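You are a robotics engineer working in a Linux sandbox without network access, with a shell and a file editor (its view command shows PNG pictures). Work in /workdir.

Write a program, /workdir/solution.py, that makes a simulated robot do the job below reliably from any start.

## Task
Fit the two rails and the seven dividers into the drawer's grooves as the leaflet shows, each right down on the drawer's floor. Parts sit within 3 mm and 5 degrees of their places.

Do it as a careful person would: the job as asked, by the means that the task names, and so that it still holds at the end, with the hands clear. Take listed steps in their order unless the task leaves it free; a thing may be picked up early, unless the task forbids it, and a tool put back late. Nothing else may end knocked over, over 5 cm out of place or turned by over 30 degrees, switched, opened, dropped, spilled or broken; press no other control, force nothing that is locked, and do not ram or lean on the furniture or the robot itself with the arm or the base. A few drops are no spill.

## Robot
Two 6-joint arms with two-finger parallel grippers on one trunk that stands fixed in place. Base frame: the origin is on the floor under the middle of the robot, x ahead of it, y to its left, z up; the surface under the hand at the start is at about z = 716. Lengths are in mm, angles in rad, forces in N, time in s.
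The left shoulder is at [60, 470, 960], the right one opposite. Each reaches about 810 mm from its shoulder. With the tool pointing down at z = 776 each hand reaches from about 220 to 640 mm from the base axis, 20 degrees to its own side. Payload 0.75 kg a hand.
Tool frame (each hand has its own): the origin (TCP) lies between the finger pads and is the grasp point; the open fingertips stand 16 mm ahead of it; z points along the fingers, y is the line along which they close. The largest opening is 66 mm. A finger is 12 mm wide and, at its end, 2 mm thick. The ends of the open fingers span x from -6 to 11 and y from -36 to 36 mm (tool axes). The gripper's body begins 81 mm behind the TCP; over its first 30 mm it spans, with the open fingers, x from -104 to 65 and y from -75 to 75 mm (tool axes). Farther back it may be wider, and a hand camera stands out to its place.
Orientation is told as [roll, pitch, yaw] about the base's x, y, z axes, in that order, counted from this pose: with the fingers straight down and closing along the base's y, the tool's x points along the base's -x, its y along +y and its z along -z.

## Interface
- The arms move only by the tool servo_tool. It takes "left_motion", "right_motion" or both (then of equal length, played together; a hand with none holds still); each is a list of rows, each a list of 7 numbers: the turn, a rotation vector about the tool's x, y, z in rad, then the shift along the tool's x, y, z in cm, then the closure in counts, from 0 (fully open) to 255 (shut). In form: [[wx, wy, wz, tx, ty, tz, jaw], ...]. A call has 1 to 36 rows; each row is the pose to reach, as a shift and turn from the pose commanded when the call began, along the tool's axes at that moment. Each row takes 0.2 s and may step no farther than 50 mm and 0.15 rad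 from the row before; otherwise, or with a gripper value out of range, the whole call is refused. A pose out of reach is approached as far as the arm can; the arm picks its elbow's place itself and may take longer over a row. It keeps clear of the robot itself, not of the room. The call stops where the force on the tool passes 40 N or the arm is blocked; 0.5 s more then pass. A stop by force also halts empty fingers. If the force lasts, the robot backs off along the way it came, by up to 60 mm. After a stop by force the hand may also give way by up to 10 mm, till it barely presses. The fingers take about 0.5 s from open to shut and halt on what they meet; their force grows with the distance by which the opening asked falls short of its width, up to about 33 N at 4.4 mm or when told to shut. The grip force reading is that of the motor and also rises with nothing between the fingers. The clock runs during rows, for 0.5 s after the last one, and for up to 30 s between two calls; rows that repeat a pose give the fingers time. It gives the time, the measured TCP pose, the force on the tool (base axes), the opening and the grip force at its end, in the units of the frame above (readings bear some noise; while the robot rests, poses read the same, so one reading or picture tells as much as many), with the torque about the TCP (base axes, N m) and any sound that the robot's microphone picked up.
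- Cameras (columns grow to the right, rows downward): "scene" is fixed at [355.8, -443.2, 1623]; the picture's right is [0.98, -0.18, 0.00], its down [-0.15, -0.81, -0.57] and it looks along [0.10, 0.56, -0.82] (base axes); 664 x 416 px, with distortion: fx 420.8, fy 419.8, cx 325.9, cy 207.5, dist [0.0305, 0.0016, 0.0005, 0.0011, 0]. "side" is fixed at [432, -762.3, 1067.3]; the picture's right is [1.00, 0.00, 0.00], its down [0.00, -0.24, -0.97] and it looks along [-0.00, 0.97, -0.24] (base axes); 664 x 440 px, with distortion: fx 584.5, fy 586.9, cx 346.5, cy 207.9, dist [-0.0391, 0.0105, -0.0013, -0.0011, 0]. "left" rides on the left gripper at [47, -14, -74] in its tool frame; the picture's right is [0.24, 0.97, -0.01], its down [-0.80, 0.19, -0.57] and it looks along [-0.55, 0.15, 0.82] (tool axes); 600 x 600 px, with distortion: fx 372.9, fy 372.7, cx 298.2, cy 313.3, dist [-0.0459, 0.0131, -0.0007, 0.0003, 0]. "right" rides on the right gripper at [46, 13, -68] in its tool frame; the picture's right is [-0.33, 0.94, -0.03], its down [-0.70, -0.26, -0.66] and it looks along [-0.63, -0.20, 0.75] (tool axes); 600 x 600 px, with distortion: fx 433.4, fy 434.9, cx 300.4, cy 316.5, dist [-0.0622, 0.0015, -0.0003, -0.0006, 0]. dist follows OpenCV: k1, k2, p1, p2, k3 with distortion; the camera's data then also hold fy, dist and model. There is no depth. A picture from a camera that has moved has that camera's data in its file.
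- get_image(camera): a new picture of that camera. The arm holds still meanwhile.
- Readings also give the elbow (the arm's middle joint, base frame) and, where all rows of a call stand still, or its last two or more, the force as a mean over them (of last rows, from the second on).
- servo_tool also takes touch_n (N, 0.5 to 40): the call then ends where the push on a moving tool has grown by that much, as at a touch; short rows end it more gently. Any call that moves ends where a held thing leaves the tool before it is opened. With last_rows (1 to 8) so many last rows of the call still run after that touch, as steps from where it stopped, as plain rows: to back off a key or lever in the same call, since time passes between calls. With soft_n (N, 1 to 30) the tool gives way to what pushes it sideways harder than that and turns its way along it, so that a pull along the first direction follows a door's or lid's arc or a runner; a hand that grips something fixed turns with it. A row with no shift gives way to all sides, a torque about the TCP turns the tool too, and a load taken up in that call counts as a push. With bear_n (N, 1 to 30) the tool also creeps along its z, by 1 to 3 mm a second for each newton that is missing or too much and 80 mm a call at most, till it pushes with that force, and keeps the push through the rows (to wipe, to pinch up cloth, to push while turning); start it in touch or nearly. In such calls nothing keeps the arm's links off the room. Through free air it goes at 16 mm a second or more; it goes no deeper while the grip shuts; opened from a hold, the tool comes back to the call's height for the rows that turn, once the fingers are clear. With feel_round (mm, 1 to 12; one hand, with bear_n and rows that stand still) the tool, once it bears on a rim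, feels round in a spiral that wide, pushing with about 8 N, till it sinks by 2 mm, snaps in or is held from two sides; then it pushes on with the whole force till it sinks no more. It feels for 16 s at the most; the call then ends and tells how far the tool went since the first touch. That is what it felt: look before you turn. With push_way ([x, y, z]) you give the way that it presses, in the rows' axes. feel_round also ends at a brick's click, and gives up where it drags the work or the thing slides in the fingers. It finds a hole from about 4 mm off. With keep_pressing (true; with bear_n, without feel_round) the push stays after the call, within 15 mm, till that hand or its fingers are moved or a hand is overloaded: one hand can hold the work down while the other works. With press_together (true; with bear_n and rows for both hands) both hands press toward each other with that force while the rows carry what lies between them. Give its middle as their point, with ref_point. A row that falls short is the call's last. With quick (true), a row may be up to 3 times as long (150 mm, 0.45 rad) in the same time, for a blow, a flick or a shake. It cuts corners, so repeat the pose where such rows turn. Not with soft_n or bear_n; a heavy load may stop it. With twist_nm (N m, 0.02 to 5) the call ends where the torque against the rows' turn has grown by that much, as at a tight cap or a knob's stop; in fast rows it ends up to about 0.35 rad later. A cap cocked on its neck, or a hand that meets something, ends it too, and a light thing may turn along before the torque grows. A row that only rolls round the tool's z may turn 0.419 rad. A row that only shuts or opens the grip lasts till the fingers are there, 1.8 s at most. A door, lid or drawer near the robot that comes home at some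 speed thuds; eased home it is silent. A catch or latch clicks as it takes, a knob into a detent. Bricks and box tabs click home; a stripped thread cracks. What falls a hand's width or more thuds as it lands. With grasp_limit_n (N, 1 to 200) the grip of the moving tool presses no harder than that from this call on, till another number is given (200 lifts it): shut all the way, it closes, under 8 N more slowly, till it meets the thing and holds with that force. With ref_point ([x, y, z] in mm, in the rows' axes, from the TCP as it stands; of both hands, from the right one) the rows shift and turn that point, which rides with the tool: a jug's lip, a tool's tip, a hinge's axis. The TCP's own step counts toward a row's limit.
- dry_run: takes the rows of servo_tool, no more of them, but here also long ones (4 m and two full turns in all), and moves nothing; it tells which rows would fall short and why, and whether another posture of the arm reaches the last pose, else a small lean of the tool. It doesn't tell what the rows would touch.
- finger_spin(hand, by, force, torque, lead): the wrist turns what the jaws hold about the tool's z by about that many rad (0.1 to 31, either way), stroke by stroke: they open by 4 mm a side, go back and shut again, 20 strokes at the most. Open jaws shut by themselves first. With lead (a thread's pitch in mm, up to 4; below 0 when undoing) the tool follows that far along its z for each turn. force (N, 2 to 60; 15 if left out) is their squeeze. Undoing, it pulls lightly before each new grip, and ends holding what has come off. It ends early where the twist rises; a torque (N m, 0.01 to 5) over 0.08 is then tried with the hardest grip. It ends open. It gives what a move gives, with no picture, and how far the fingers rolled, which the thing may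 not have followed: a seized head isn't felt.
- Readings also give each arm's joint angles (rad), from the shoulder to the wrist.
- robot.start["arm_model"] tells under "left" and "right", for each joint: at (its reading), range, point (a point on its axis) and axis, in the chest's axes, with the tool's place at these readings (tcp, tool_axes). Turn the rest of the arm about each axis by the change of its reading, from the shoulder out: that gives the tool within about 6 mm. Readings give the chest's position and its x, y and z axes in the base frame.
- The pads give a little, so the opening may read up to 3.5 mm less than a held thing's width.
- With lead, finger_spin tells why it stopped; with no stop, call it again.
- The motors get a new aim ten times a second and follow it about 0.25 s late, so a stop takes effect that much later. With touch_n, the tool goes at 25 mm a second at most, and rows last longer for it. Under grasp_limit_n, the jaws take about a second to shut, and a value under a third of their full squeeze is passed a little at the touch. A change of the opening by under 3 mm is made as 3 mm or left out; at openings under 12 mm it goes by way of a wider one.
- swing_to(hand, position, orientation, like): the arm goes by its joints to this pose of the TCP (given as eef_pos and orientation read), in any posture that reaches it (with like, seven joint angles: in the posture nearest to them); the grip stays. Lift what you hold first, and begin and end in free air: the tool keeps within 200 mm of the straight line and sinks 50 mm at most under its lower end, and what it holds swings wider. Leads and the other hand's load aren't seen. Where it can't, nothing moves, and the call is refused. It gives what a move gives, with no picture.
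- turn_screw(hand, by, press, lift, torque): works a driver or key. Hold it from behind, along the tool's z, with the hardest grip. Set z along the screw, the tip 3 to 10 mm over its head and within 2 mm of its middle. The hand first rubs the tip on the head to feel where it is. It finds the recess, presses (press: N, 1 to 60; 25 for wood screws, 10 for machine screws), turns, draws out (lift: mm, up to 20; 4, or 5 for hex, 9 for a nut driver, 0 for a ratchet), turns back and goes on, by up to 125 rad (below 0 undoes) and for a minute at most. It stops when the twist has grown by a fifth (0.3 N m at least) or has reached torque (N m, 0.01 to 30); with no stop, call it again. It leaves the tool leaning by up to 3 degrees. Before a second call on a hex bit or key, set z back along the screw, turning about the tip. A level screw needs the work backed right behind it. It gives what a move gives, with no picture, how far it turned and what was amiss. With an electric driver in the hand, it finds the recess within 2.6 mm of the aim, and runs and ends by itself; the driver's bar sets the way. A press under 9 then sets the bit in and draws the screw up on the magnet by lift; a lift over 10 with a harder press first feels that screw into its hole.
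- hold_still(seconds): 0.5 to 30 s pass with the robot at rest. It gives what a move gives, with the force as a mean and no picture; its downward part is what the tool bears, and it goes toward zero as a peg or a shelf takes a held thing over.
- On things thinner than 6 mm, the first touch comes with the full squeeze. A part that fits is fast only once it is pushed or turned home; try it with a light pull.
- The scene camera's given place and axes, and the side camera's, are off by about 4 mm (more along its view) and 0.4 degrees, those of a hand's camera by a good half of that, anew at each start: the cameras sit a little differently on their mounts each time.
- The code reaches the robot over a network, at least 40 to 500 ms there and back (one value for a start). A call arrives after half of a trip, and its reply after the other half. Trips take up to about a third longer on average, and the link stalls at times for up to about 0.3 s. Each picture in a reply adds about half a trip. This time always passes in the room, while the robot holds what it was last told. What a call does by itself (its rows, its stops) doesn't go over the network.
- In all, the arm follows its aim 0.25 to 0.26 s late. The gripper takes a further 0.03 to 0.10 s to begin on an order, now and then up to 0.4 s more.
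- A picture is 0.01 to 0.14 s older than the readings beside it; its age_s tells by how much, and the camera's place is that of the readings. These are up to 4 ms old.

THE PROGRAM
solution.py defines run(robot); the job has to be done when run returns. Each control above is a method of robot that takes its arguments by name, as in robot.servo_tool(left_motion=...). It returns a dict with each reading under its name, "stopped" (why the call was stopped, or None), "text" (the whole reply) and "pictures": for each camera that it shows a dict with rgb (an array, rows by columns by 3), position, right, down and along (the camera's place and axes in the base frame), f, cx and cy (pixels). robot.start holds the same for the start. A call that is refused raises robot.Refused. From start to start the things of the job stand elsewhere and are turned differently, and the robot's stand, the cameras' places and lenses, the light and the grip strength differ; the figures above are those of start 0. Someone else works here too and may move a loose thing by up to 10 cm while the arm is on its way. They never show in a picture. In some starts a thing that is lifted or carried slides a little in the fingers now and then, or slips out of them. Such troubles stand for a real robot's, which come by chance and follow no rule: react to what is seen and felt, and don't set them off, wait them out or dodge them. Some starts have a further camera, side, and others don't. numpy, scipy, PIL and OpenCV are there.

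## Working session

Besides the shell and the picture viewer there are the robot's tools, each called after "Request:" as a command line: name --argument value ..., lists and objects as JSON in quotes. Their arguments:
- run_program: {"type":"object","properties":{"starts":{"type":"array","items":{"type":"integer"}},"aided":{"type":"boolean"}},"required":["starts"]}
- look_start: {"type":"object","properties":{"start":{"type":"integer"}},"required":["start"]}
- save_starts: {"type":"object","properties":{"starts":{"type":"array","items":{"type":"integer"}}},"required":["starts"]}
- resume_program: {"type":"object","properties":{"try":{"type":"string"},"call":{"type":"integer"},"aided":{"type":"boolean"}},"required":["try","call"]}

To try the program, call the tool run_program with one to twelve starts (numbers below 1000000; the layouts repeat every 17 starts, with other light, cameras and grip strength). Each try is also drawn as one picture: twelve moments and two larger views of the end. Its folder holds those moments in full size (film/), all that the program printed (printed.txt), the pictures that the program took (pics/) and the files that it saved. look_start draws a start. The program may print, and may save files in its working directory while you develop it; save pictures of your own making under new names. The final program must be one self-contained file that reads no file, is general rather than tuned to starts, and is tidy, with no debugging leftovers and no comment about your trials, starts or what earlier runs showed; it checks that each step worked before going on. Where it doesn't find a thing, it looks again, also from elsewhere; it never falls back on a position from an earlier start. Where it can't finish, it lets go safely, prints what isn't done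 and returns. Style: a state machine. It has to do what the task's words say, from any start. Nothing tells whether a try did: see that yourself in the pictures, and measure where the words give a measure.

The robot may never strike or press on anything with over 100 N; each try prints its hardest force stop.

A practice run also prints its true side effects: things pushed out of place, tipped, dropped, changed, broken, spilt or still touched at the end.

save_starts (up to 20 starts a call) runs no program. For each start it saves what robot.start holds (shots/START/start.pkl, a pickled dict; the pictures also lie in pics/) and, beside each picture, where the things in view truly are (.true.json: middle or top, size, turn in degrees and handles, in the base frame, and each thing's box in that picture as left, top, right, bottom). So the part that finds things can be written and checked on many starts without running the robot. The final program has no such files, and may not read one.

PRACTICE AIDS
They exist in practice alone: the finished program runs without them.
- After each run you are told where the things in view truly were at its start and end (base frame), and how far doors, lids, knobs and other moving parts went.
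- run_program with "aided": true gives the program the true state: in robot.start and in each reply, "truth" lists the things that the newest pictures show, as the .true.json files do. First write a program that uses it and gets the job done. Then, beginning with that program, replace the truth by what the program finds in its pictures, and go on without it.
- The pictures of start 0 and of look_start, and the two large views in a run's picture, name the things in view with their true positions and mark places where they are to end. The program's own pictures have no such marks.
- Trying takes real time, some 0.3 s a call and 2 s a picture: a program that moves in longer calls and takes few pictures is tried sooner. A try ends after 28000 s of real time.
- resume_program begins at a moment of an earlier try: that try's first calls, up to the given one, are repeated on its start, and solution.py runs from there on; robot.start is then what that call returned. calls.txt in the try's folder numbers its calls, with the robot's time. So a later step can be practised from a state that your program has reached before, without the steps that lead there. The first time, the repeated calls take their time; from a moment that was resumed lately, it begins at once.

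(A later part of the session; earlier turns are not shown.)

```bash
cd /workdir && cat src/4_world.py src/5_plan.py
```

```text
# ------------------------------------------------------------------------------------------ world

class Slot:
    """A place that the leaflet gives to a part."""

    def __init__(self, world, kind, lane, groove):
        self.world, self.kind, self.lane, self.groove = world, kind, lane, groove
        self.part, self.checked = None, False

    def __str__(self):
        return f"rail {self.lane + 1}" if self.kind == "rail" else f"{self.kind} divider in groove {self.groove}"

    @property
    def mouths(self):
        """Where its two grooves end at the top, in the drawer's frame; the one to enter first leads."""
        scale = self.world.scale.value
        if self.kind == "rail":
            return scale * np.array([(RAIL_X[self.lane], side * HALF_LENGTH, WALL_TOP) for side in (-1, 1)])
        y = PITCH * (3 - self.groove)
        ends = [(RAIL_X[rail] - side * RAIL_CORE, y, FLOOR + HEIGHT) if rail in (0, 1)
                else (side * HALF_WIDTH, y, WALL_TOP) for side, rail in ((-1, self.lane - 1), (1, self.lane))]
        return scale * np.array(sorted(ends, key=lambda end: -end[2]))

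    @property
    def rims(self):
        """The heights of the mouths above the drawer's floor."""
        return self.mouths[:, 2] - FLOOR * self.world.scale.value

    @property
    def throats(self):
        """The heights under which a part's corners have passed the lead-ins of the grooves."""
        return self.rims - (RAMP_DROP + 1 if self.kind == "rail" else 2.6)

    @property
    def entry_heights(self):
        """Heights of a part's lower corners: over the slot, with the leading one in, and with both in."""
        rims = self.rims
        stagger = 15 if self.kind == "rail" else max(rims[0] - rims[1], 8)
        over = rims + (3, 3 + stagger)
        return over, over - stagger, self.throats[1] - np.array([min(over[1] - over[0], 3.5), 0])

    @property
    def place(self):
        a, b = self.mouths
        middle = (*(a + b)[:2] / 2, (FLOOR + HEIGHT / 2) * self.world.scale.value)
        return self.world.drawer.place @ pose(middle, (0, 0, np.arctan2(b[1] - a[1], b[0] - a[0])))

    def feet(self, place):
        """How far the two lower corners of a part at this place are from where they belong."""
        length, _, height = self.world.size(self.kind)
        ends = np.array([(-length, 0, -height), (length, 0, -height)]) / 2
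        return apply(inverse(self.place) @ place, ends) - ends

    def height(self, part):
        return self.feet(part.place)[:, 2].max()

    def stray(self, part):
        return np.abs(self.feet(part.place)[:, :2]).max()

    def stance(self, heights, shift=0.0, sideways=(0, 0)):
        """The pose of a part that has its lower corners so high, and so far along and beside the slot."""
        length, _, height = self.world.size(self.kind)
        turn = np.array([0, heights[0] - heights[1], sideways[1] - sideways[0]]) / length
        sole = pose((shift, np.mean(sideways), np.mean(heights) - height / 2), turn)
        return self.place @ sole @ pose((0, 0, height / 2))


class World:
    """What is known of the robot and the things, and how pictures add to it."""

    DRAWER_SEEN, PART_SEEN, PART_FOUND = 0.41, 0.24, 0.36       # least merits of a fit

    def __init__(self, robot):
        self.robot, self.belief = robot, Belief()
        self.scale = Scale(self.belief)
        self.arms = [Arm(robot, side, self.belief) for side in ("left", "right")]
        self.scene_camera = Camera(self.belief, "scene", robot.start["pictures"]["scene"])
        self.drawer = Body(self.belief, "drawer", drawer_shape())
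        self.parts = [Body(self.belief, kind, SHAPES[kind]) for kind, _, _ in LEAFLET]
        self.slots = [Slot(self, *step) for step in LEAFLET]
        for arm in self.arms:
            self.sight_fingers(arm)

    def other(self, arm):
        return self.arms[arm is self.arms[0]]

    def size(self, kind):
        return self.scale.value * np.array(SIZES[kind])

    def bodies(self, but=None):
        return [body for body in (self.drawer, *self.parts) if body.known and body is not but]

    def loose_parts(self):
        return [part for part in self.parts if all(slot.part is not part for slot in self.slots)]

    def obstacles(self, but=None, more=()):
        """The things, the room and the robot's fixed parts; more are further poses with boxes."""
        items = [(body.place, body.shape.bulk * self.scale.value, 0) for body in self.bodies(but)]
        items += [(place, boxes, 10) for place, boxes in more]
        deck, mast = [(-240, -610, 700), (DECK_FRONT, 610, DECK_TOP)], [(-250, -50, 800), (-150, 50, 1800)]
        bases = [(arm.shoulder - (100, 100, 130), arm.shoulder + (100, 100, -75)) for arm in self.arms]
        items.append((pose(), [deck, mast, *bases], 1))
        if self.drawer.known:
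            table, riser = [(-900, -1200, -300), (900, 1200, -BOARD[2])], [(172, -245, -15), (380, 245, 60)]
            leaflet = self.drawer.place @ pose((176, 0, 57), (0, -0.94, 0))
            ys = apply(self.drawer.place, corners(np.negative(BOARD), BOARD))[:, 1]
            right, left = min(ys.min() - 70, -480), max(ys.max() + 70, 480)
            room = [[(260, -900, 0), (900, right, 1300)], [(260, left, 0), (900, 900, 1300)]]
            items += [(self.drawer.place, [table, riser], 0), (leaflet, [[(0, -240, -80), (335, 240, 0)]], 12),
                      (pose(), room, 0)]
        else:
            items.append((pose(), [[(DECK_FRONT, -900, 0), (1200, 900, 880)], [(500, -900, 0), (1200, 900, 1100)]], 0))
        return obstacles_from(items)

    def view(self, eye, place):
        result = inverse(eye) @ place
        result[:3, 3] /= self.scale.value
        return result

    def screens(self, eye, but=None):
        return [(self.view(eye, body.place), body.shape.solids) for body in self.bodies(but)]

    def look(self, camera):
        data = self.robot.get_image(camera=camera.name)["pictures"][camera.name]
        if camera.parent:
            camera.parent.note_place(stated_place(data) @ inverse(camera.mount))
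        clouds = []
        for arm in self.arms:
            fingers, links = arm.clouds(arm.joints, arm.opening)
            clouds += fingers if arm is camera.parent else fingers + links
        return Picture(camera, data["rgb"], camera.covered_by(clouds))

    def sight_fingers(self, arm):
        """Measures how a hand's camera sits by the open fingers in its first picture."""
        def predict():
            slope = np.zeros((6, Belief.SIZE))
            slope[:, arm.camera.span] = -adjoint(arm.camera.local)
            return inverse(arm.camera.local), slope

        rgb = self.robot.start["pictures"][arm.side]["rgb"]
        view, slope = predict()
        fit = Picture(arm.camera, rgb, np.zeros(rgb.shape[:2], bool)).match(
            fingers_shape(arm.opening), view, slope @ self.belief.covariance @ slope.T)
        if fit and fit.merit > 0.6:
            self.belief.fuse(predict, fit)
            arm.camera.loosen((0.4, 0.4, 0.6, 0.002, 0.002, 0.001))
        log('FINGERS', fit.merit, twist(inverse(arm.camera.mount) @ arm.camera.local) * (1, 1, 1, 1e3, 1e3, 1e3))  #dbg

    def predict(self, camera, body):
        """The body's expected view, and the derivative of its twist by the state."""
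        view = self.view(camera.place, body.place)
        slope = adjoint(inverse(body.place)) @ (body.slope() - camera.slope())
        slope[:3] /= self.scale.value
        slope[:3, self.scale.span.start] = inverse(view)[:3, 3]
        return view, slope

    def match(self, picture, body, spread=np.zeros(6)):
        view, slope = self.predict(picture.camera, body)
        prior = slope @ self.belief.covariance @ slope.T + np.diag(np.square(spread))
        return picture.match(body.shape, view, prior, self.screens(picture.camera.place, body))

    def sinks(self, eye, part, view):
        """Whether a part in this view would have sunk into the drawer's floor or into what it stood on."""
        half, back = np.array(SIZES[part.kind]) / 2, inverse(self.view(eye, self.drawer.place))
        before, after = (apply(back @ seen, corners(-half, half))[:, 2].min()
                         for seen in (self.view(eye, part.place), view))
        return after < min(before, FLOOR) - 2.5

    def locate(self, picture, body, jolt=None):
        """Measures a body in the newest picture: True if it is there, False if not, None if out of sight.

        jolt is the spread of a sudden shift that a part may or may not have made.
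        """
        fit, least = self.match(picture, body), self.DRAWER_SEEN if body is self.drawer else self.PART_SEEN
        jolted = None if jolt is None else self.match(picture, body, jolt)
        if jolted and jolted.merit > max(least, fit.merit if fit else 0) + 0.1:
            if not self.sinks(picture.camera.place, body, jolted.view):
                log('jolt', body.kind, fit and fit.merit, jolted.merit, twist(inverse(self.predict(picture.camera, body)[0]) @ jolted.view) * (1, 1, 1, 1e3, 1e3, 1e3))  #dbg
                body.loosen(jolt)
                fit = jolted
        if fit is None or fit.count < 150 and body is self.drawer:
            return None
        view, slope = self.predict(picture.camera, body); d = twist(inverse(view) @ fit.view)  #dbg
        log('  see', picture.camera.name, body.kind, 'n', fit.count, 'sup', fit.support, 'merit', fit.merit, d * (1, 1, 1, 1e3, 1e3, 1e3))  #dbg
        spy(self, picture, body, fit)  #dbg
        body.misses = body.misses + 1 if fit.merit < least else 0
        if body.misses:
            return False
        self.belief.fuse(lambda: self.predict(picture.camera, body), fit)
        picture.place = picture.camera.place
        rec('see', cam=picture.camera.name, kind=body.kind, view=self.view(picture.place, body.place), place=body.place, eye=picture.place, scale=self.scale.value, parent=type(body.parent).__name__, others=[(b.kind, self.view(picture.place, b.place)) for b in self.bodies(body)], arms=[(a.joints, a.opening, a.camera.local) for a in self.arms], sup=fit.support, n=fit.count)  #dbg
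        return True

    @property
    def drawer_lost(self):
        return not self.drawer.known or self.drawer.misses > 1

    def find_drawer(self):
        """Searches every camera's picture for the drawer's rim, and takes the place where most of it fits."""
        def evidence(find):
            self.drawer.put(None, raised(find[1], -WALL_TOP), (25, 25, 9, 3e-4, 3e-4, 0.06))
            fit = self.match(find[0], self.drawer)
            return fit.count * (fit.merit - self.DRAWER_SEEN) if fit else -np.inf

        for part in self.loose_parts():
            part.known &= part.parent is not self.drawer
        plane, rim = pose((460, 0, TABLE_ABOUT + BOARD[2] + WALL_TOP)), (2 * HALF_WIDTH + WALL, 2 * HALF_LENGTH + WALL)
        pictures = [self.look(camera) for camera in (self.scene_camera, *(arm.camera for arm in self.arms))]
        yaws = np.arange(-0.7, 0.7, 0.03)
        finds = [(picture, place) for picture in pictures
                 for place in itertools.islice(rectangles([picture], plane, (240, 330), rim, 5, yaws), 4)]
        best = max(finds, key=evidence, default=None)
        self.drawer.known = bool(best and evidence(best) > 60 and self.locate(best[0], self.drawer))
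        for picture in pictures:
            if self.drawer.known and picture is not best[0]:
                self.locate(picture, self.drawer)
        return self.drawer.known

    def weigh(self, pictures, kind, place):
        """Shifts a supposed part on its support till it fits the pictures best: evidence, support and pose."""
        sights = []
        for picture in pictures:
            view = self.view(picture.place, place)
            outline = picture.outline(SHAPES[kind], view, self.screens(picture.place), 4.0)
            if len(outline.points) > 5:
                sights.append((picture, outline, view))
        if len(sights) < 2:
            return 0, 0, place
        best, lengths = np.zeros(6), np.array([outline.step @ outline.weight for _, outline, _ in sights])
        for blur in (3.0, 2.0, 1.4):
            trials = best + RANDOM.normal(size=(150, 6)) * (4, 1.5, 0, 0, 0, 3 / SIZES[kind][0]) * blur ** 2 / 9
            shown = lengths @ [picture.support(outline, view, trials, blur) for picture, outline, view in sights]
            best = trials[shown.argmax()]
        return shown.max() - 0.25 * lengths.sum(), shown.max() / lengths.sum(), twisted(place, best)

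    def find_standing(self, pictures, parts, ground, extent):
        """Searches the pictures for these parts, standing on the plane ground within that extent of its origin."""
        finds = []
        for kind in sorted({part.kind for part in parts if not part.known}):
            length, thickness, height = self.size(kind)
            cell, step = (2.5, 0.015) if kind == "rail" else (1.5, 0.04)
            yaws = np.arange(0, np.pi, step)
            tops = rectangles(pictures, raised(ground, height), extent, (length, thickness), cell, yaws)
            for top in itertools.islice(tops, 18):
                finds.append((*self.weigh(pictures, kind, raised(top, -height / 2)), kind))
        for evidence, support, place, kind in sorted(finds, key=lambda find: -find[0]):
            part = next((part for part in parts if part.kind == kind and not part.known), None)
            half = self.size(kind) / 2 * (0.9, 0.9, 0.5)
            free = gaps_to(self.obstacles(), apply(place, lattice(corners(-half, half), 4))).min() > 0
            if support > .33 and (free or part): log('  cand', kind, evidence, support, place[:3, 3], twist(place)[5], 'free' if free else '', 'TAKEN' if part and free and support > self.PART_FOUND else '')  #dbg
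            if part and free and support > self.PART_FOUND:
                self.rest(part, place, (1.5, 1, 0.2, 0.003, 0.001, 2 / SIZES[kind][0]))

    def seat(self, part, slot):
        slot.part, length = part, SIZES[part.kind][0]
        self.rest(part, slot.place, (0.3, 0.25, 0.4, 0.006, 0.4 / length, 0.4 / length))

    def rest(self, part, place, spread):
        part.put(self.drawer, inverse(self.drawer.place) @ place, spread)
        part.known = True


# --------------------------------------------------------------------------------------- planning

Leg = namedtuple("Leg", "cost arm part grasp source_turn target target_turn gap")
Option = namedtuple("Option", "cost turn gap")

DOWN = pose(turn=(0, np.pi, 0))
JAW_ROOM = 8.0                  # how much wider than a part the jaws open among the others
HAND_OVER_COST = 1.5
RAIL_GRIPS = (-78, -66, -30, -18, 20, 30)       # places along a rail that lie between its grooves


def lift_for(kind):
    """How far above its place a part is clear of what stands around."""
    return 105.0 if kind == "rail" else 72.0


class Planner:
    """Chooses grasps, routes and viewpoints."""

    def __init__(self, world):
        self.world = world
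        self.whim = 0.0         # a random share in the costs, so that a second attempt differs from the first

    def grasps(self, kind, depths=(26, 20, 15, 10)):
        """Costs and tool poses on a part, the cheapest first: by its faces, from above, leaning along it."""
        length, _, height = self.world.size(kind)
        offsets = (*np.linspace(13 - length / 2, length / 2 - 13, 5), 8 - length / 2)
        result = []
        for lean, offset, depth in itertools.product(np.arange(-0.48, 1.15, 0.08),
                                                     RAIL_GRIPS if kind == "rail" else offsets, depths):
            tool = pose((offset, 0, height / 2 - depth), (0, -lean, 0)) @ DOWN @ pose(-Arm.FINGERTIP)
            imbalance = 2 * (offset / length) ** 2 + 12 * (offset / length) ** 4 + (offset / 72) ** 4
            cost = 1.5 * lean ** 2 + imbalance + 0.003 * (26 - depth) ** 2
            result.append((cost + self.whim * RANDOM.random(), tool))
        return sorted(result, key=lambda grasp: grasp[0])

    def stages(self, kind):
        """Places for a part on the robot's deck."""
        height = DECK_TOP + self.world.size(kind)[2] / 2
        return [pose((70, y, height), (0, 0, np.pi / 2 + yaw)) for yaw in (0, -0.55, 0.55) for y in (0, -130, 130)]

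    def option(self, arm, kind, place, grasp, obstacles, gaps):
        """The best way round to have a part in this grasp at a place, or the least of gaps above it."""
        best = Option(np.inf, None, 0)
        opening = self.world.size(kind)[1] + JAW_ROOM
        for turn in HALF_TURNS:
            tool = place @ turn @ grasp
            above = arm.reach(raised(tool, lift_for(kind)), spare=0.5)
            if above is None or arm.clearance(above, OPEN, obstacles) < 5:
                continue
            for gap in gaps:
                joints = arm.reach(raised(tool, gap), spare=0.5)
                room = -1 if joints is None else arm.clearance(joints, opening, obstacles)
                if room > 0:
                    lack = 1 - np.minimum(arm.spare(joints), arm.spare(above))
                    cost = (0.3 * np.exp(lack) + 0.2 * np.exp(4 * lack)).sum()
                    cost += 0.8 * np.exp(-room / 2.5) + 0.15 * np.sqrt(gap) + (gap / 40) ** 4
                    best = min(best, Option(cost, turn, gap), key=lambda option: option.cost)
                    break
        return best

    def next_leg(self, slot, parts):
        """The first leg of the best way of one of the parts into the slot, straight or by the deck."""
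        world, kind, grasps = self.world, slot.kind, self.grasps(slot.kind)

        def options(place, part=None, gaps=(0,)):
            obstacles = world.obstacles(part)
            return lru_cache(None)(lambda arm, index: self.option(arm, kind, place, grasps[index][1], obstacles, gaps))

        def improve(best, part, takes, target, gives, extra=0.0):
            for (index, (cost, grasp)), arm in itertools.product(enumerate(grasps), world.arms):
                if extra + cost < best.cost and extra + cost + gives(arm, index).cost < best.cost:
                    take, give = takes(arm, index), gives(arm, index)
                    total = extra + cost + take.cost + give.cost
                    if total < best.cost:
                        best = Leg(total, arm, part, grasp, take.turn, target, give.turn, give.gap)
            return best

        best = nothing = Leg(np.inf, *[None] * 7)
        fits = options(slot.place, gaps=range(0, 41, 4))
        sources = [(part, options(part.place, part)) for part in parts]
        for source in sources:
            best = improve(best, *source, None, fits)
        for stage in self.stages(kind) if best.cost > HAND_OVER_COST else ():
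            there = options(stage)
            onward = improve(nothing, None, there, None, fits, HAND_OVER_COST).cost
            for source in sources:
                best = improve(best, *source, stage, there, onward)
        return None if best is nothing else best

    def resting_place(self, arm, source):
        """Where the arm best stands the part that it holds: on the deck, or else where it came from."""
        part, obstacles = arm.held, self.world.obstacles(arm.held)
        options = [(self.option(arm, part.kind, place, inverse(part.local), obstacles, (0,)), place)
                   for place in self.stages(part.kind)]
        option, place = min(options, key=lambda pair: pair[0].cost)
        return source if option.turn is None else place @ option.turn

    def touch(self, slot):
        """An arm, and its tool's pose with the fingertips on a part in this slot; or None."""
        obstacles, best = self.world.obstacles(slot.part), (np.inf, None)
        for (cost, grasp), arm in itertools.product(self.grasps(slot.kind, depths=(0,)), self.world.arms):
            if cost < best[0]:
                option = self.option(arm, slot.kind, slot.place, grasp, obstacles, range(0, 31, 3))
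                if cost + option.cost + option.gap < best[0]:
                    best = cost + option.cost + option.gap, (arm, raised(slot.place @ option.turn @ grasp, option.gap))
        return best[1]

    def route(self, arm, goal):
        """Joint angles to go through that keep the arm and its load clear of everything, or None."""
        world, other, start = self.world, self.world.other(arm), arm.joints
        obstacles, cargo = world.obstacles(arm.held, other.boxes(other.joints)), None
        if arm.held:
            half = world.size(arm.held.kind) / 2
            cargo = apply(arm.held.local, lattice(corners(-half, half), 12))

        def room(joints):
            return arm.clearance(joints, arm.opening, obstacles, cargo)

        def clear(a, b):
            for joints in np.linspace(b, a, int(np.abs(b - a) @ (24, 24, 16, 8, 8, 6)) + 1, endpoint=False):
                spot = arm.tool(joints)[:3, 3]
                if room(joints) < min(20, *(least - 2 + 0.2 * np.linalg.norm(spot - end) for end, least in ends)):
                    return False
            return True

        if room(goal) < min(15, arm.clearance(goal, arm.opening, world.obstacles(arm.held), cargo)):
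            return None
        ends = [(arm.tool(joints)[:3, 3], room(joints)) for joints in (start, goal)]
        if clear(start, goal):
            return [goal]
        for attempt in range(80):
            detours = (0, -0.1 * (attempt % 4 + 1), 0, 0, 0, 0) + RANDOM.normal(size=(2, 6)) * 0.02 * (attempt // 4)
            first, second = np.clip((start, goal) + detours, Arm.LOWEST, Arm.HIGHEST)
            if clear(start, first) and clear(goal, second) and clear(first, second):
                return [first, second, goal]
        return None

    def viewpoint(self, arm, points, distances, liking, more=(), weights=None):
        """Joint angles from which the arm's camera sees the points well, and which of them it sees.

        liking rates joint angles with the camera's pose; more are further poses with boxes in the way.
        """
        world, camera, target = self.world, arm.camera, np.average(points, 0, weights)
        hidden = camera.covered_by(arm.clouds(arm.joints, OPEN)[0])
        screens = [(body.place, body.shape.bulk * world.scale.value) for body in world.bodies()
                   if body.parent not in world.arms] + list(more)
        bearing = pose(turn=(0, 0, np.arctan2(*(target - arm.shoulder)[1::-1])))
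        choices = [arm.joints]
        for _ in range(3000):
            sideways, outward, roll, right, down = RANDOM.uniform((-.6, -1.2, -1.8, -.25, -.6), (.6, .4, 1.8, .25, .1))
            tool = bearing @ pose(turn=(sideways, outward, 0)) @ pose(turn=(0, 0, roll)) @ DOWN
            spot = unit(np.array([right, down, 1])) * RANDOM.uniform(*distances)
            joints = arm.reach(pose(target - apply(tool @ camera.local, spot)) @ tool, spare=1.4)
            choices += [] if joints is None else [joints]
            if len(choices) > 400:
                break
        rated = []
        for joints in choices:
            eye = arm.tool(joints) @ camera.local
            back = inverse(eye)
            shown = camera.shows(apply(back, points), hidden, [(back @ place, boxes) for place, boxes in screens])
            rated.append((np.average(shown, weights=weights) + liking(joints, eye), joints, shown))
        obstacles, doubt = world.obstacles(more=more), arm.doubt()
        for rating, joints, shown in sorted(rated, key=lambda entry: -entry[0]):
            if arm.clearance(joints, OPEN, obstacles) > 22 + 1.5 * doubt:
                log('  viewpoint', arm.side, rating, shown.mean(), joints, 'doubt', doubt)  #dbg
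                return joints, shown
        raise Hindered(f"the {arm.side} camera has no clear viewpoint")
```

```bash
cd /workdir && ./py dev/dr.py 020_269 118 150 | cut -c1-220; cat dev/dr.py | head -40
```

```text
118 r c q [0.46, -0.28, 0.52, 0.72, 0.96, -1.16] travel [  3.8  24.5 -15.3 -16.3   4.4   8. ] miss [ 1.1 -5.1 -1.4 -4.2 -4.9  2. ] aim-read [ 3.7 -9.1 -5.7 11.9  2.2 -4.9] h [ 1  1  1  1 -1 -1] err [1.5 0.6 3.7]
121 r c q [0.46, -0.21, 0.51, 0.76, 0.92, -1.22] travel [ -0.9  78.1  -4.1  37.  -48.3 -58.4] miss [ 1.6 -9.2 -5.5 -0.8 -0.1 -0.8] aim-read [ -6.2  -5.1 -13.5   8.4  -2.5  -2.1] h [-1  1 -1  1 -1 -1] err [2.  2.1 8.1]
140 r c q [0.49, -0.25, 0.24, 0.5, 1.39, -0.86] travel [  -2.1  -43.3 -156.9  -15.1  186.2   92.4] miss [  3.9  37.6   8.9 -21.7 -16.4   1.6] aim-read [ -8.5 -51.7 -28.1  24.1  16.5   1. ] h [-1  1 -1 -1  1  1] err [ -0.
from ov import *
r=Run(sys.argv[1]); a,b=int(sys.argv[2]),int(sys.argv[3])
np.set_printoptions(precision=1,suppress=True,linewidth=200)
for t,n,k in r.R:
    if t=='drive' and a<=n<=b:
        print(n,k['side'][0],'F' if k['free'] else 'c','q',np.round(k['read'],2).tolist(),'travel',(k['goal']-k['origin'])*1e3,'miss',(k['read']-k['goal'])*1e3,'aim-read',(k['aim']-k['read'])*1e3,'h',k['heading'].astype(int),'err',k['err'])
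```

```bash
cd /workdir && ./lg 20 228 225 369 | cut -c1-200 | head -90; cat lg
```

```text
[226 530s] feet [-0.6 -0.69 0.65 -0.6 -0.11 0.71] over rims [-56.72 -56.66] in hand [ -0.69 -0.08 -2.82 -13.37 -37.31 0.18] True
[226 530s] DONE
[230 541s] STATE check rail 1
[232 541s] SEATED rail 1 [-0.55 -0.55 1.01 -0.55 -0.49 0.37] True
[232 541s] STATE plan rail 1
[232 541s] STATE survey long divider in groove 2
[244 583s] STATE plan long divider in groove 2
[244 583s] LEG long divider in groove 2 right 0.21 grasp [ 0. 0. -2.17 0. 0.16 0. ] from [ 300.58 -272.36 766.97] to slot gap 0
[244 583s] STATE approach long divider in groove 2
[247 598s] STATE pick long divider in groove 2
[251 607s] grasp miss [ 0.05 1.21 0.69 -1.93 -2.22 1.65]
[252 609s] width 4.90
[253 612s] STATE carry long divider in groove 2
[258 631s] feet [-5.65 3.57 75.06 -5.65 4. 75.94] over rims [17.69 28.29] in hand [ -0.87 -0.32 1.7 6.07 -13.12 -3.27] True
[258 631s] STATE carry long divider in groove 2
[262 640s] feet [ 1.48 0.5 73.51 1.48 0.42 73.84] over rims [16.15 26.18] in hand [ 0.02 -0.34 1.9 6.46 -10.51 -2.96] True
[262 640s] STATE carry long divider in groove 2
[266 649s] feet [ 0.12 -0. 75.59 0.12 -0.32 75.01] over rims [18.22 27.36] in hand [-0.24 -0.41 2.75 8.63 -2.5 -3.97] True
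[266 649s] STATE carry long divider in groove 2
[270 658s] feet [-0.72 -1.66 69.41 -0.72 -1.34 69.44] over rims [12.04 21.78] in hand [-0.4 -0.43 2.58 8.6 -2.56 -3.13] True
[270 658s] STATE carry long divider in groove 2
[270 658s] REGRASP False False
[270 658s] STATE set_down long divider in groove 2
[272 667s] in hand [-0.16 -0.43 2.77 8.32 -2.76 -3.25]
[275 675s] set down [ 0.03 0.34 1.32 0.59 -0.99 -0.28]
[280 684s] STATE plan long divider in groove 2
[280 684s] LEG long divider in groove 2 right 0.10 grasp [ 0. 0. -2.17 0. 0.16 0. ] from [ 70.91 -130.05 857.04] to slot gap 0
[280 684s] STATE approach long divider in groove 2
[282 687s] STATE pick long divider in groove 2
[286 697s] grasp miss [-0.59 0.4 -0.96 0.48 1.71 2.89]
[287 699s] width 4.90
[288 702s] STATE carry long divider in groove 2
[292 714s] feet [ 0.59 0.38 68.34 0.58 -0.11 69.27] over rims [10.96 21.6 ] in hand [-0.14 -0.23 -6.18 5.16 -3.59 -3.34] True
[292 714s] STATE carry long divider in groove 2
[296 724s] feet [-1.45 0.53 71.64 -1.45 -0.06 71.77] over rims [14.26 24.11] in hand [ 0.07 -0.24 -6.22 5.16 -7.05 -3.41] True
[296 724s] STATE carry long divider in groove 2
[300 732s] feet [-0.18 -1.01 72.37 -0.18 -0.56 71.86] over rims [14.99 24.19] in hand [-0.36 -0.24 -6.5 4.84 -3.69 -1.81] True
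[300 732s] STATE carry long divider in groove 2
[304 741s] feet [ 0.57 -1.86 67.34 0.56 -1.57 67.67] over rims [ 9.96 20.01] in hand [ 0.06 -0.26 -6.34 5.22 -10.45 -2.92] True
[304 741s] STATE carry long divider in groove 2
[304 741s] REGRASP False False
[304 741s] STATE set_down long divider in groove 2
[306 750s] in hand [ 0.03 -0.26 -6.11 5.21 -5.25 -2.76]
[308 756s] set down [-0.32 -1.28 0.36 -2.51 0.37 3.88]
[313 765s] STATE plan long divider in groove 2
[313 765s] LEG long divider in groove 2 right 0.12 grasp [ 0. 0. -2.17 0. 0.16 0. ] from [ 69.78 -129.64 857.18] to slot gap 0
[313 765s] STATE approach long divider in groove 2
[315 768s] STATE pick long divider in groove 2
[319 777s] grasp miss [-0.85 -0.35 -0.77 -3.69 3.09 0.26]
[320 779s] width 4.90
[321 782s] STATE carry long divider in groove 2
[325 793s] feet [-0.32 2.28 68.53 -0.32 1.99 69.38] over rims [11.15 21.71] in hand [ 0.88 -0.22 -4.83 3.95 -1.44 -4.73] True
[325 793s] STATE carry long divider in groove 2
[329 801s] feet [-1.14 -1.02 69.7 -1.14 -1.02 69.35] over rims [12.31 21.68] in hand [ 0.68 -0.21 -5.22 4.42 0.71 -2.67] True
[329 801s] STATE carry long divider in groove 2
[333 809s] feet [-0. -1.18 72.63 -0. -1.59 72.78] over rims [15.24 25.11] in hand [ 0.9 -0.21 -4.94 4.99 -2.75 -4.66] True
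[333 809s] STATE carry long divider in groove 2
[338 830s] feet [-1.02 -2.18 73.85 -1.03 -1.81 73.1 ] over rims [16.46 25.43] in hand [ 0.79 -0.21 -5.1 4.84 2.73 -3.54] True
[338 830s] STATE carry long divider in groove 2
[338 830s] REGRASP False False
[338 830s] STATE set_down long divider in groove 2
[340 839s] in hand [ 0.77 -0.21 -4.89 4.87 3.07 -3.17]
[342 845s] set down [-0.95 -0.59 0.39 -0.68 4.59 -1.02]
[347 853s] STATE plan long divider in groove 2
[347 853s] LEG long divider in groove 2 right 0.14 grasp [ 0. 0. -2.17 0. -0.16 0. ] from [ 70.55 -129.08 857.13] to slot gap 0
[347 853s] STATE approach long divider in groove 2
[349 858s] STATE pick long divider in groove 2
[353 867s] grasp miss [ 0.74 0.97 0.16 1.53 0.19 -3. ]
[354 868s] width 4.90
[355 872s] STATE carry long divider in groove 2
[358 880s] in hand [ 0.42 0.12 0.58 -4.86 -4.01 -2.46]
[362 891s] set down [ 1.8 -1.11 1.05 -4.29 -7.45 -8.29]
[366 900s] STATE finish long divider in groove 2
[369 916s] STATE report long divider in groove 2
[369 916s] real 1864.48 cpu 125.22
#!/bin/bash
# lg RUN START FROM TO [all]
f=/workdir/runs/$(printf %03d $1)_start$2/log.txt
if [ -z "$5" ]; then awk -F'[][ ]' -v a=$3 -v b=$4 '$2>=a && $2<=b' $f | grep -v "  see \|viewpoint\|  cand" | sed 's/  */ /g' | cut -c1-200; else awk -F'[][ ]' -v a=$3 -v b=$4 '$2>=a && $2<=b' $f | sed 's/  */ /g' | cut -c1-200; fi
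```

```bash
cd /workdir && ./lg 20 228 226 272 all | grep -v cand | cut -c1-170 | head -80
```

```text
[226 530s] see left rail n 190 sup 0.79 merit 0.77 [-0.21 -0.46 0.23 -2.14 0.79 -0.7 ]
[226 530s] see left rail n 518 sup 0.73 merit 0.55 [-0.01 -0.01 0.17 5.91 -0.6 -0.05]
[226 530s] feet [-0.6 -0.69 0.65 -0.6 -0.11 0.71] over rims [-56.72 -56.66] in hand [ -0.69 -0.08 -2.82 -13.37 -37.31 0.18] True
[226 530s] DONE
[230 541s] STATE check rail 1
[231 541s] see right drawer n 2471 sup 0.56 merit 0.56 [ 0.02 -0.04 0.05 -0.08 -0.06 0.03]
[231 541s] see right rail n 601 sup 0.40 merit 0.39 [ 0.01 0.05 -0.1 0.25 -0.1 -0.03]
[231 541s] see right rail n 943 sup 0.63 merit 0.53 [ -0.5 -0.33 0.76 -27.5 1.84 1.47]
[232 541s] see left drawer n 1314 sup 0.66 merit 0.65 [ 0.11 0.25 -0.18 2.5 -0.74 1.95]
[232 541s] see left rail n 993 sup 0.76 merit 0.74 [ 0. -0.03 -0.04 0.61 0.07 0. ]
[232 541s] see left rail n 1005 sup 0.54 merit 0.40 [-0.02 0.09 -0.05 15.57 0.51 -1.36]
[232 541s] SEATED rail 1 [-0.55 -0.55 1.01 -0.55 -0.49 0.37] True
[232 541s] STATE plan rail 1
[232 541s] STATE survey long divider in groove 2
[232 541s] viewpoint right 1.46 0.87 [ 0.07 -1.14 1.44 0.33 1.8 -0.18] doubt 0.46
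[235 556s] see right drawer n 1125 sup 0.60 merit 0.58 [-2.15 -0.83 0.26 0.65 1.84 3. ]
[235 556s] viewpoint right 1.74 0.86 [ 0.4 -0.95 1.03 -0.19 1.85 -1.47] doubt 0.47
[237 563s] see right drawer n 1480 sup 0.59 merit 0.57 [-0.55 -0.45 -1.43 -3.26 0.48 0.4 ]
[237 563s] viewpoint right 1.79 0.80 [ 0.23 -1.53 1.91 0.53 0.98 1.35] doubt 0.50
[240 573s] see right drawer n 1375 sup 0.63 merit 0.62 [-0.64 -0.32 -0.89 -1.73 -0.19 2.05]
[240 573s] viewpoint right 1.77 0.87 [ 0.25 -0.83 0.91 0.2 1.77 1.63] doubt 0.45
[242 578s] see right drawer n 333 sup 0.63 merit 0.63 [-0.73 -0.72 -0.35 -1.29 0.84 1.38]
[242 578s] viewpoint right 1.69 0.82 [ 0. -1.73 2.17 0.77 0.99 0.65] doubt 0.61
[244 583s] see right drawer n 1314 sup 0.57 merit 0.57 [-0.4 -0.7 -0.97 -2.15 -0.44 1.6 ]
[244 583s] STATE plan long divider in groove 2
[244 583s] LEG long divider in groove 2 right 0.21 grasp [ 0. 0. -2.17 0. 0.16 0. ] from [ 300.58 -272.36 766.97] to slot gap 0
[244 583s] STATE approach long divider in groove 2
[247 598s] see right long n 645 sup 0.58 merit 0.58 [ 0.45 0.76 0.04 -1. -0. 7.97]
[247 598s] STATE pick long divider in groove 2
[250 604s] see right long n 501 sup 0.50 merit 0.50 [-0.02 -0.28 0.15 -0.66 -0.44 -0.2 ]
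[251 607s] grasp miss [ 0.05 1.21 0.69 -1.93 -2.22 1.65]
[252 609s] width 4.90
[253 612s] STATE carry long divider in groove 2
[255 624s] viewpoint left 1.31 0.87 [-0.38 -0.75 1.12 -0.75 0.96 2.45] doubt 0.92
[257 631s] see left drawer n 1531 sup 0.65 merit 0.64 [ 0.85 0.19 -0.22 1.97 -2.6 0.05]
[257 631s] see left rail n 264 sup 0.66 merit 0.65 [ 0.03 -0.01 -0.02 0.11 0.11 0.19]
[257 631s] see left rail n 433 sup 0.56 merit 0.54 [ 0.39 0.28 -0.63 2.25 0.6 1.11]
[257 631s] see left long n 198 sup 0.69 merit 0.69 [ -0.71 -0.08 0.05 0.19 -14.8 0.17]
[258 631s] see right drawer n 1049 sup 0.35 merit 0.34 [-0.07 0.34 0.21 1.86 0.51 -1.92]
[258 631s] see right rail n 958 sup 0.45 merit 0.39 [-0.32 0.05 0.65 1.31 0.31 1.4 ]
[258 631s] see right long n 374 sup 0.60 merit 0.58 [-0.09 -0.3 -0.22 5.63 1.64 -4.83]
[258 631s] feet [-5.65 3.57 75.06 -5.65 4. 75.94] over rims [17.69 28.29] in hand [ -0.87 -0.32 1.7 6.07 -13.12 -3.27] True
[258 631s] STATE carry long divider in groove 2
[259 635s] viewpoint left 1.23 0.73 [-0.49 -0.86 1.31 -0.57 1.17 1.52] doubt 0.46
[261 640s] see left drawer n 1159 sup 0.63 merit 0.62 [-0.12 0.12 0.49 -0.48 -0.57 0.16]
[261 640s] see left rail n 352 sup 0.70 merit 0.66 [ 0.16 -0.09 0.09 -0.45 -0.57 0.12]
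[261 640s] see left rail n 351 sup 0.67 merit 0.59 [ 0.27 -0.4 0.64 -3.31 1.41 1.88]
[261 640s] see left long n 273 sup 0.54 merit 0.53 [ 0.62 -0.16 0.01 -0.52 -1.8 0.22]
[262 640s] see right drawer n 971 sup 0.40 merit 0.39 [ 0.23 0.64 0.41 2.51 0.06 -0.98]
[262 640s] see right rail n 1100 sup 0.45 merit 0.42 [-0.29 -0.21 0.26 0.46 0.14 -0.56]
[262 640s] see right long n 402 sup 0.62 merit 0.60 [ 0.43 0.01 0.1 1.03 2.81 -1.31]
[262 640s] feet [ 1.48 0.5 73.51 1.48 0.42 73.84] over rims [16.15 26.18] in hand [ 0.02 -0.34 1.9 6.46 -10.51 -2.96] True
[262 640s] STATE carry long divider in groove 2
[263 644s] viewpoint left 1.34 0.73 [-0.5 -0.57 0.62 -0.62 1.54 2.21] doubt 0.45
[265 649s] see left drawer n 1679 sup 0.65 merit 0.65 [0.24 0.41 0.08 0.49 0.48 1.69]
[265 649s] see left rail n 545 sup 0.69 merit 0.67 [-0.02 -0.02 -0.02 0.92 0.21 -0.47]
[265 649s] see left rail n 741 sup 0.62 merit 0.58 [-0.48 -0.01 -0.02 0.55 0.12 -1.2 ]
[265 649s] see left long n 226 sup 0.61 merit 0.59 [-0.79 0.05 0.92 1.5 3.83 1.44]
[266 649s] see right drawer n 984 sup 0.38 merit 0.37 [-0.16 0.74 0.16 2.14 0.31 -0.58]
[266 649s] see right rail n 1076 sup 0.48 merit 0.44 [ 0.15 0.2 0.08 0.79 -0.53 0.44]
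[266 649s] see right long n 401 sup 0.61 merit 0.59 [ 0.39 -0.04 0.12 0.87 4.47 -1.54]
[266 649s] feet [ 0.12 -0. 75.59 0.12 -0.32 75.01] over rims [18.22 27.36] in hand [-0.24 -0.41 2.75 8.63 -2.5 -3.97] True
[266 649s] STATE carry long divider in groove 2
[267 653s] viewpoint left 1.27 0.73 [-0.4 -0.99 1.52 -0.96 1.04 2.74] doubt 0.42
[269 658s] see left drawer n 1315 sup 0.65 merit 0.64 [ 0.61 0.85 0.24 1.26 -1.66 0.65]
[269 658s] see left rail n 383 sup 0.69 merit 0.63 [-0.17 0.09 -0.16 -0.18 0.6 1.11]
[269 658s] see left rail n 350 sup 0.67 merit 0.65 [ 0.04 -0.06 0.07 -0.92 -0.19 -0.07]
[269 658s] see left long n 245 sup 0.58 merit 0.58 [-0.41 -0.09 -0.52 -0.38 -1.71 0.37]
[270 658s] see right drawer n 906 sup 0.37 merit 0.36 [-0.18 0.63 -0.02 1.65 0.37 0.15]
[270 658s] see right rail n 1086 sup 0.45 merit 0.42 [ 0.01 0.17 -0.07 0.62 -0.14 0.14]
[270 658s] see right long n 399 sup 0.60 merit 0.59 [ 0.18 -0. 0.07 -0.21 0.79 0.16]
[270 658s] feet [-0.72 -1.66 69.41 -0.72 -1.34 69.44] over rims [12.04 21.78] in hand [-0.4 -0.43 2.58 8.6 -2.56 -3.13] True
[270 658s] STATE carry long divider in groove 2
[270 658s] REGRASP False False
[270 658s] STATE set_down long divider in groove 2
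[272 667s] see right long n 400 sup 0.45 merit 0.44 [ 0.24 0. 0.19 -0.27 -0.2 -0.13]
[272 667s] in hand [-0.16 -0.43 2.77 8.32 -2.76 -3.25]
```

```bash
cd /workdir && ./lg 20 269 112 175 | cut -c1-200 | head -70; grep -n "" runs/020_start269/calls.txt | sed -n 118,150p | cut -c1-220
```

```text
[113 273s] feet [ 1.36 -1.17 49.15 0.92 -1.23 65.4 ] over rims [-10.32 5.93] in hand [ -0.63 -0.4 -3.71 -39.9 72.26 -5.71] True
[113 273s] IN rail 0 0
[113 273s] STATE enter_tail rail 2
[114 276s] slid [-0.4 -0.83 47.87 -0.77 -1.73 62.72]
[117 280s] feet [-0.32 -0.46 46.8 -0.35 -1.06 50.4 ] over rims [-12.67 -9.06] in hand [ -0.6 -0.37 -3.44 -40.61 71.74 -5.05] True
[117 280s] IN rail 1 0
[117 280s] STATE lower rail 2
[120 283s] feet [-0.52 -0.51 39.99 -0.53 -0.86 38.06] over rims [-19.47 -21.41] in hand [ -0.72 -0.37 -3.5 -38.56 73.62 -5.23] True
[123 288s] feet [ 0.95 -1.07 2.03 0.94 0.78 3.04] over rims [-57.44 -56.43] in hand [ -1.11 -0.21 -3.78 -33.68 71.19 -7.15] True
[123 288s] DONE
[123 288s] STATE lift_out rail 2
[124 293s] TEXT servo_tool stopped in row 14 (right hand): the force on the tool passed its limit at 40 N (the readings are from after the stop); the commanded pose is now the measured one ['stopped i
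[124 293s] TROUBLE the right arm was stopped: stopped in row 14 (right hand): the force on the tool passed its limit at 40 N (the readings are from after the stop); the commanded pose is now the measu
[124 293s] STATE back_off rail 2
[128 299s] TEXT servo_tool stopped in row 8 (right hand): the force on the tool passed its limit at 40 N (the readings are from after the stop); the commanded pose is now the measured one ['stopped in
[128 299s] TROUBLE the right arm was stopped: stopped in row 8 (right hand): the force on the tool passed its limit at 40 N (the readings are from after the stop); the commanded pose is now the measur
[128 299s] STATE back_off rail 2
[132 305s] TEXT servo_tool stopped in row 10 (right hand): the force on the tool passed its limit at 40 N (the readings are from after the stop); the commanded pose is now the measured one ['stopped i
[132 305s] TROUBLE the right arm was stopped: stopped in row 10 (right hand): the force on the tool passed its limit at 40 N (the readings are from after the stop); the commanded pose is now the measu
[132 305s] STATE back_off rail 2
[136 312s] TROUBLE the right arm was stopped: None
[136 312s] STATE back_off rail 2
[140 319s] STATE carry rail 2
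[141 321s] TEXT servo_tool stopped in row 5 (right hand): the force on the tool passed its limit at 40 N (the readings are from after the stop); the commanded pose is now the measured one ['stopped in
[141 321s] TROUBLE the right arm was stopped: stopped in row 5 (right hand): the force on the tool passed its limit at 40 N (the readings are from after the stop); the commanded pose is now the measur
[141 321s] STATE back_off rail 2
[145 327s] TEXT servo_tool stopped in row 8 (right hand): the force on the tool passed its limit at 40 N (the readings are from after the stop); the commanded pose is now the measured one ['stopped in
[145 327s] TROUBLE the right arm was stopped: stopped in row 8 (right hand): the force on the tool passed its limit at 40 N (the readings are from after the stop); the commanded pose is now the measur
[145 327s] STATE back_off rail 2
[149 334s] TEXT servo_tool stopped in row 8 (right hand): the force on the tool passed its limit at 40 N (the readings are from after the stop); the commanded pose is now the measured one ['stopped in
[149 334s] TROUBLE the right arm was stopped: stopped in row 8 (right hand): the force on the tool passed its limit at 40 N (the readings are from after the stop); the commanded pose is now the measur
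[149 334s] STATE back_off rail 2
[153 340s] TEXT servo_tool stopped in row 8 (right hand): the force on the tool passed its limit at 40 N (the readings are from after the stop); the commanded pose is now the measured one ['stopped in
[153 340s] TROUBLE the right arm was stopped: stopped in row 8 (right hand): the force on the tool passed its limit at 40 N (the readings are from after the stop); the commanded pose is now the measur
[153 340s] STATE back_off rail 2
[157 346s] TEXT servo_tool stopped in row 10 (right hand): the force on the tool passed its limit at 40 N (the readings are from after the stop); the commanded pose is now the measured one ['stopped i
[157 346s] TROUBLE the right arm was stopped: stopped in row 10 (right hand): the force on the tool passed its limit at 40 N (the readings are from after the stop); the commanded pose is now the measu
[157 346s] STATE back_off rail 2
[161 352s] TEXT servo_tool stopped in row 7 (right hand): the force on the tool passed its limit at 40 N (the readings are from after the stop); the commanded pose is now the measured one ['stopped in
[161 352s] TROUBLE the right arm was stopped: stopped in row 7 (right hand): the force on the tool passed its limit at 40 N (the readings are from after the stop); the commanded pose is now the measur
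[161 352s] STATE back_off rail 2
[165 357s] TEXT servo_tool stopped in row 6 (right hand): the force on the tool passed its limit at 40 N (the readings are from after the stop); the commanded pose is now the measured one ['stopped in
[165 357s] TROUBLE the right arm was stopped: stopped in row 6 (right hand): the force on the tool passed its limit at 40 N (the readings are from after the stop); the commanded pose is now the measur
[165 357s] STATE back_off rail 2
[169 364s] TEXT servo_tool stopped in row 8 (right hand): the held thing left the tool; the commanded pose is now the measured one ['stopped in row 8 (right hand): the held thing left the tool; the co
[169 364s] TROUBLE the rail part slipped out of the right hand
[169 364s] STATE note_drop rail 2
[173 370s] STATE plan rail 2
[173 370s] LEG rail 2 right 0.82 grasp [-30. 0. -1.3 0. -0.56 0. ] from [ 71.82 132. 858.95] to slot gap 0
[173 370s] STATE approach rail 2
[175 377s] UNSEEN at approach
[175 377s] STATE survey rail 2
118:118 283.4 s servo_tool
119:119 283.6 s get_image
120:120 284.4 s get_image
121:121 288.1 s servo_tool
122:122 288.4 s get_image
123:123 289.2 s get_image
124:124 293.0 s servo_tool
125:125 294.4 s servo_tool
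126:126 295.6 s hold_still
127:127 296.6 s swing_to
128:128 298.8 s servo_tool
129:129 300.2 s servo_tool
130:130 301.5 s hold_still
131:131 302.5 s swing_to
132:132 305.3 s servo_tool
133:133 306.6 s servo_tool
134:134 307.9 s hold_still
135:135 309.0 s swing_to
136:136 312.2 s servo_tool
137:137 313.6 s servo_tool
138:138 314.9 s hold_still
139:139 316.1 s swing_to
140:140 319.4 s servo_tool
141:141 321.1 s servo_tool
142:142 322.5 s servo_tool
143:143 323.8 s hold_still
144:144 324.8 s swing_to
145:145 327.1 s servo_tool
146:146 328.4 s servo_tool
147:147 329.7 s hold_still
148:148 330.8 s swing_to
149:149 333.7 s servo_tool
150:150 335.1 s servo_tool
```

```bash
cd /workdir && for x in "201 190 232" "224 280 304" "252 196 220" "180 222 248"; do set -- $x; echo "== $1"; ./lg 20 $1 $2 $3 | grep -v "miss \[" | cut -c1-170 | grep -B12 STUCK | tail -28; done
```

```text
== 201
[210 431s] STATE enter_lead rail 1
[213 435s] feet [ 0.71 0. 49.01 0.26 0.53 65.56] over rims [-10.38 6.16] in hand [-2.66 -0.55 -0.16 -6.98 14.06 -3.75] True
[213 435s] IN rail 0 0
[213 435s] STATE enter_tail rail 1
[214 438s] slid [ 0.04 -0.7 48.79 -0.35 -0.25 64.07]
[217 441s] jolt rail 0.38 0.65 [-0.64 0.17 -0.55 9.78 0.46 4.21]
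[217 441s] feet [ 0.34 -0.65 45.42 0.33 -0.54 48.46] over rims [-13.98 -10.94] in hand [-3.43 -0.35 -0.37 -1.24 15.11 1.54] True
[217 441s] IN rail 1 0
[217 441s] STATE lower rail 1
[219 445s] jolt rail 0.54 0.66 [ -0.18 -1.39 -0.51 -13.8 3.61 -14.45]
[220 445s] jolt rail 0.51 0.71 [ 1.46 -0.4 -0.07 -46.12 -6.52 8.23]
[220 445s] feet [ 0.59 -3.04 32.07 0.59 -2.67 33.1 ] over rims [-27.33 -26.3 ] in hand [ -2.05 -2.03 -1.12 -61.39 12.37 -3.41] True
[220 445s] STUCK 33.10 3.04
== 224
== 252
== 180
```

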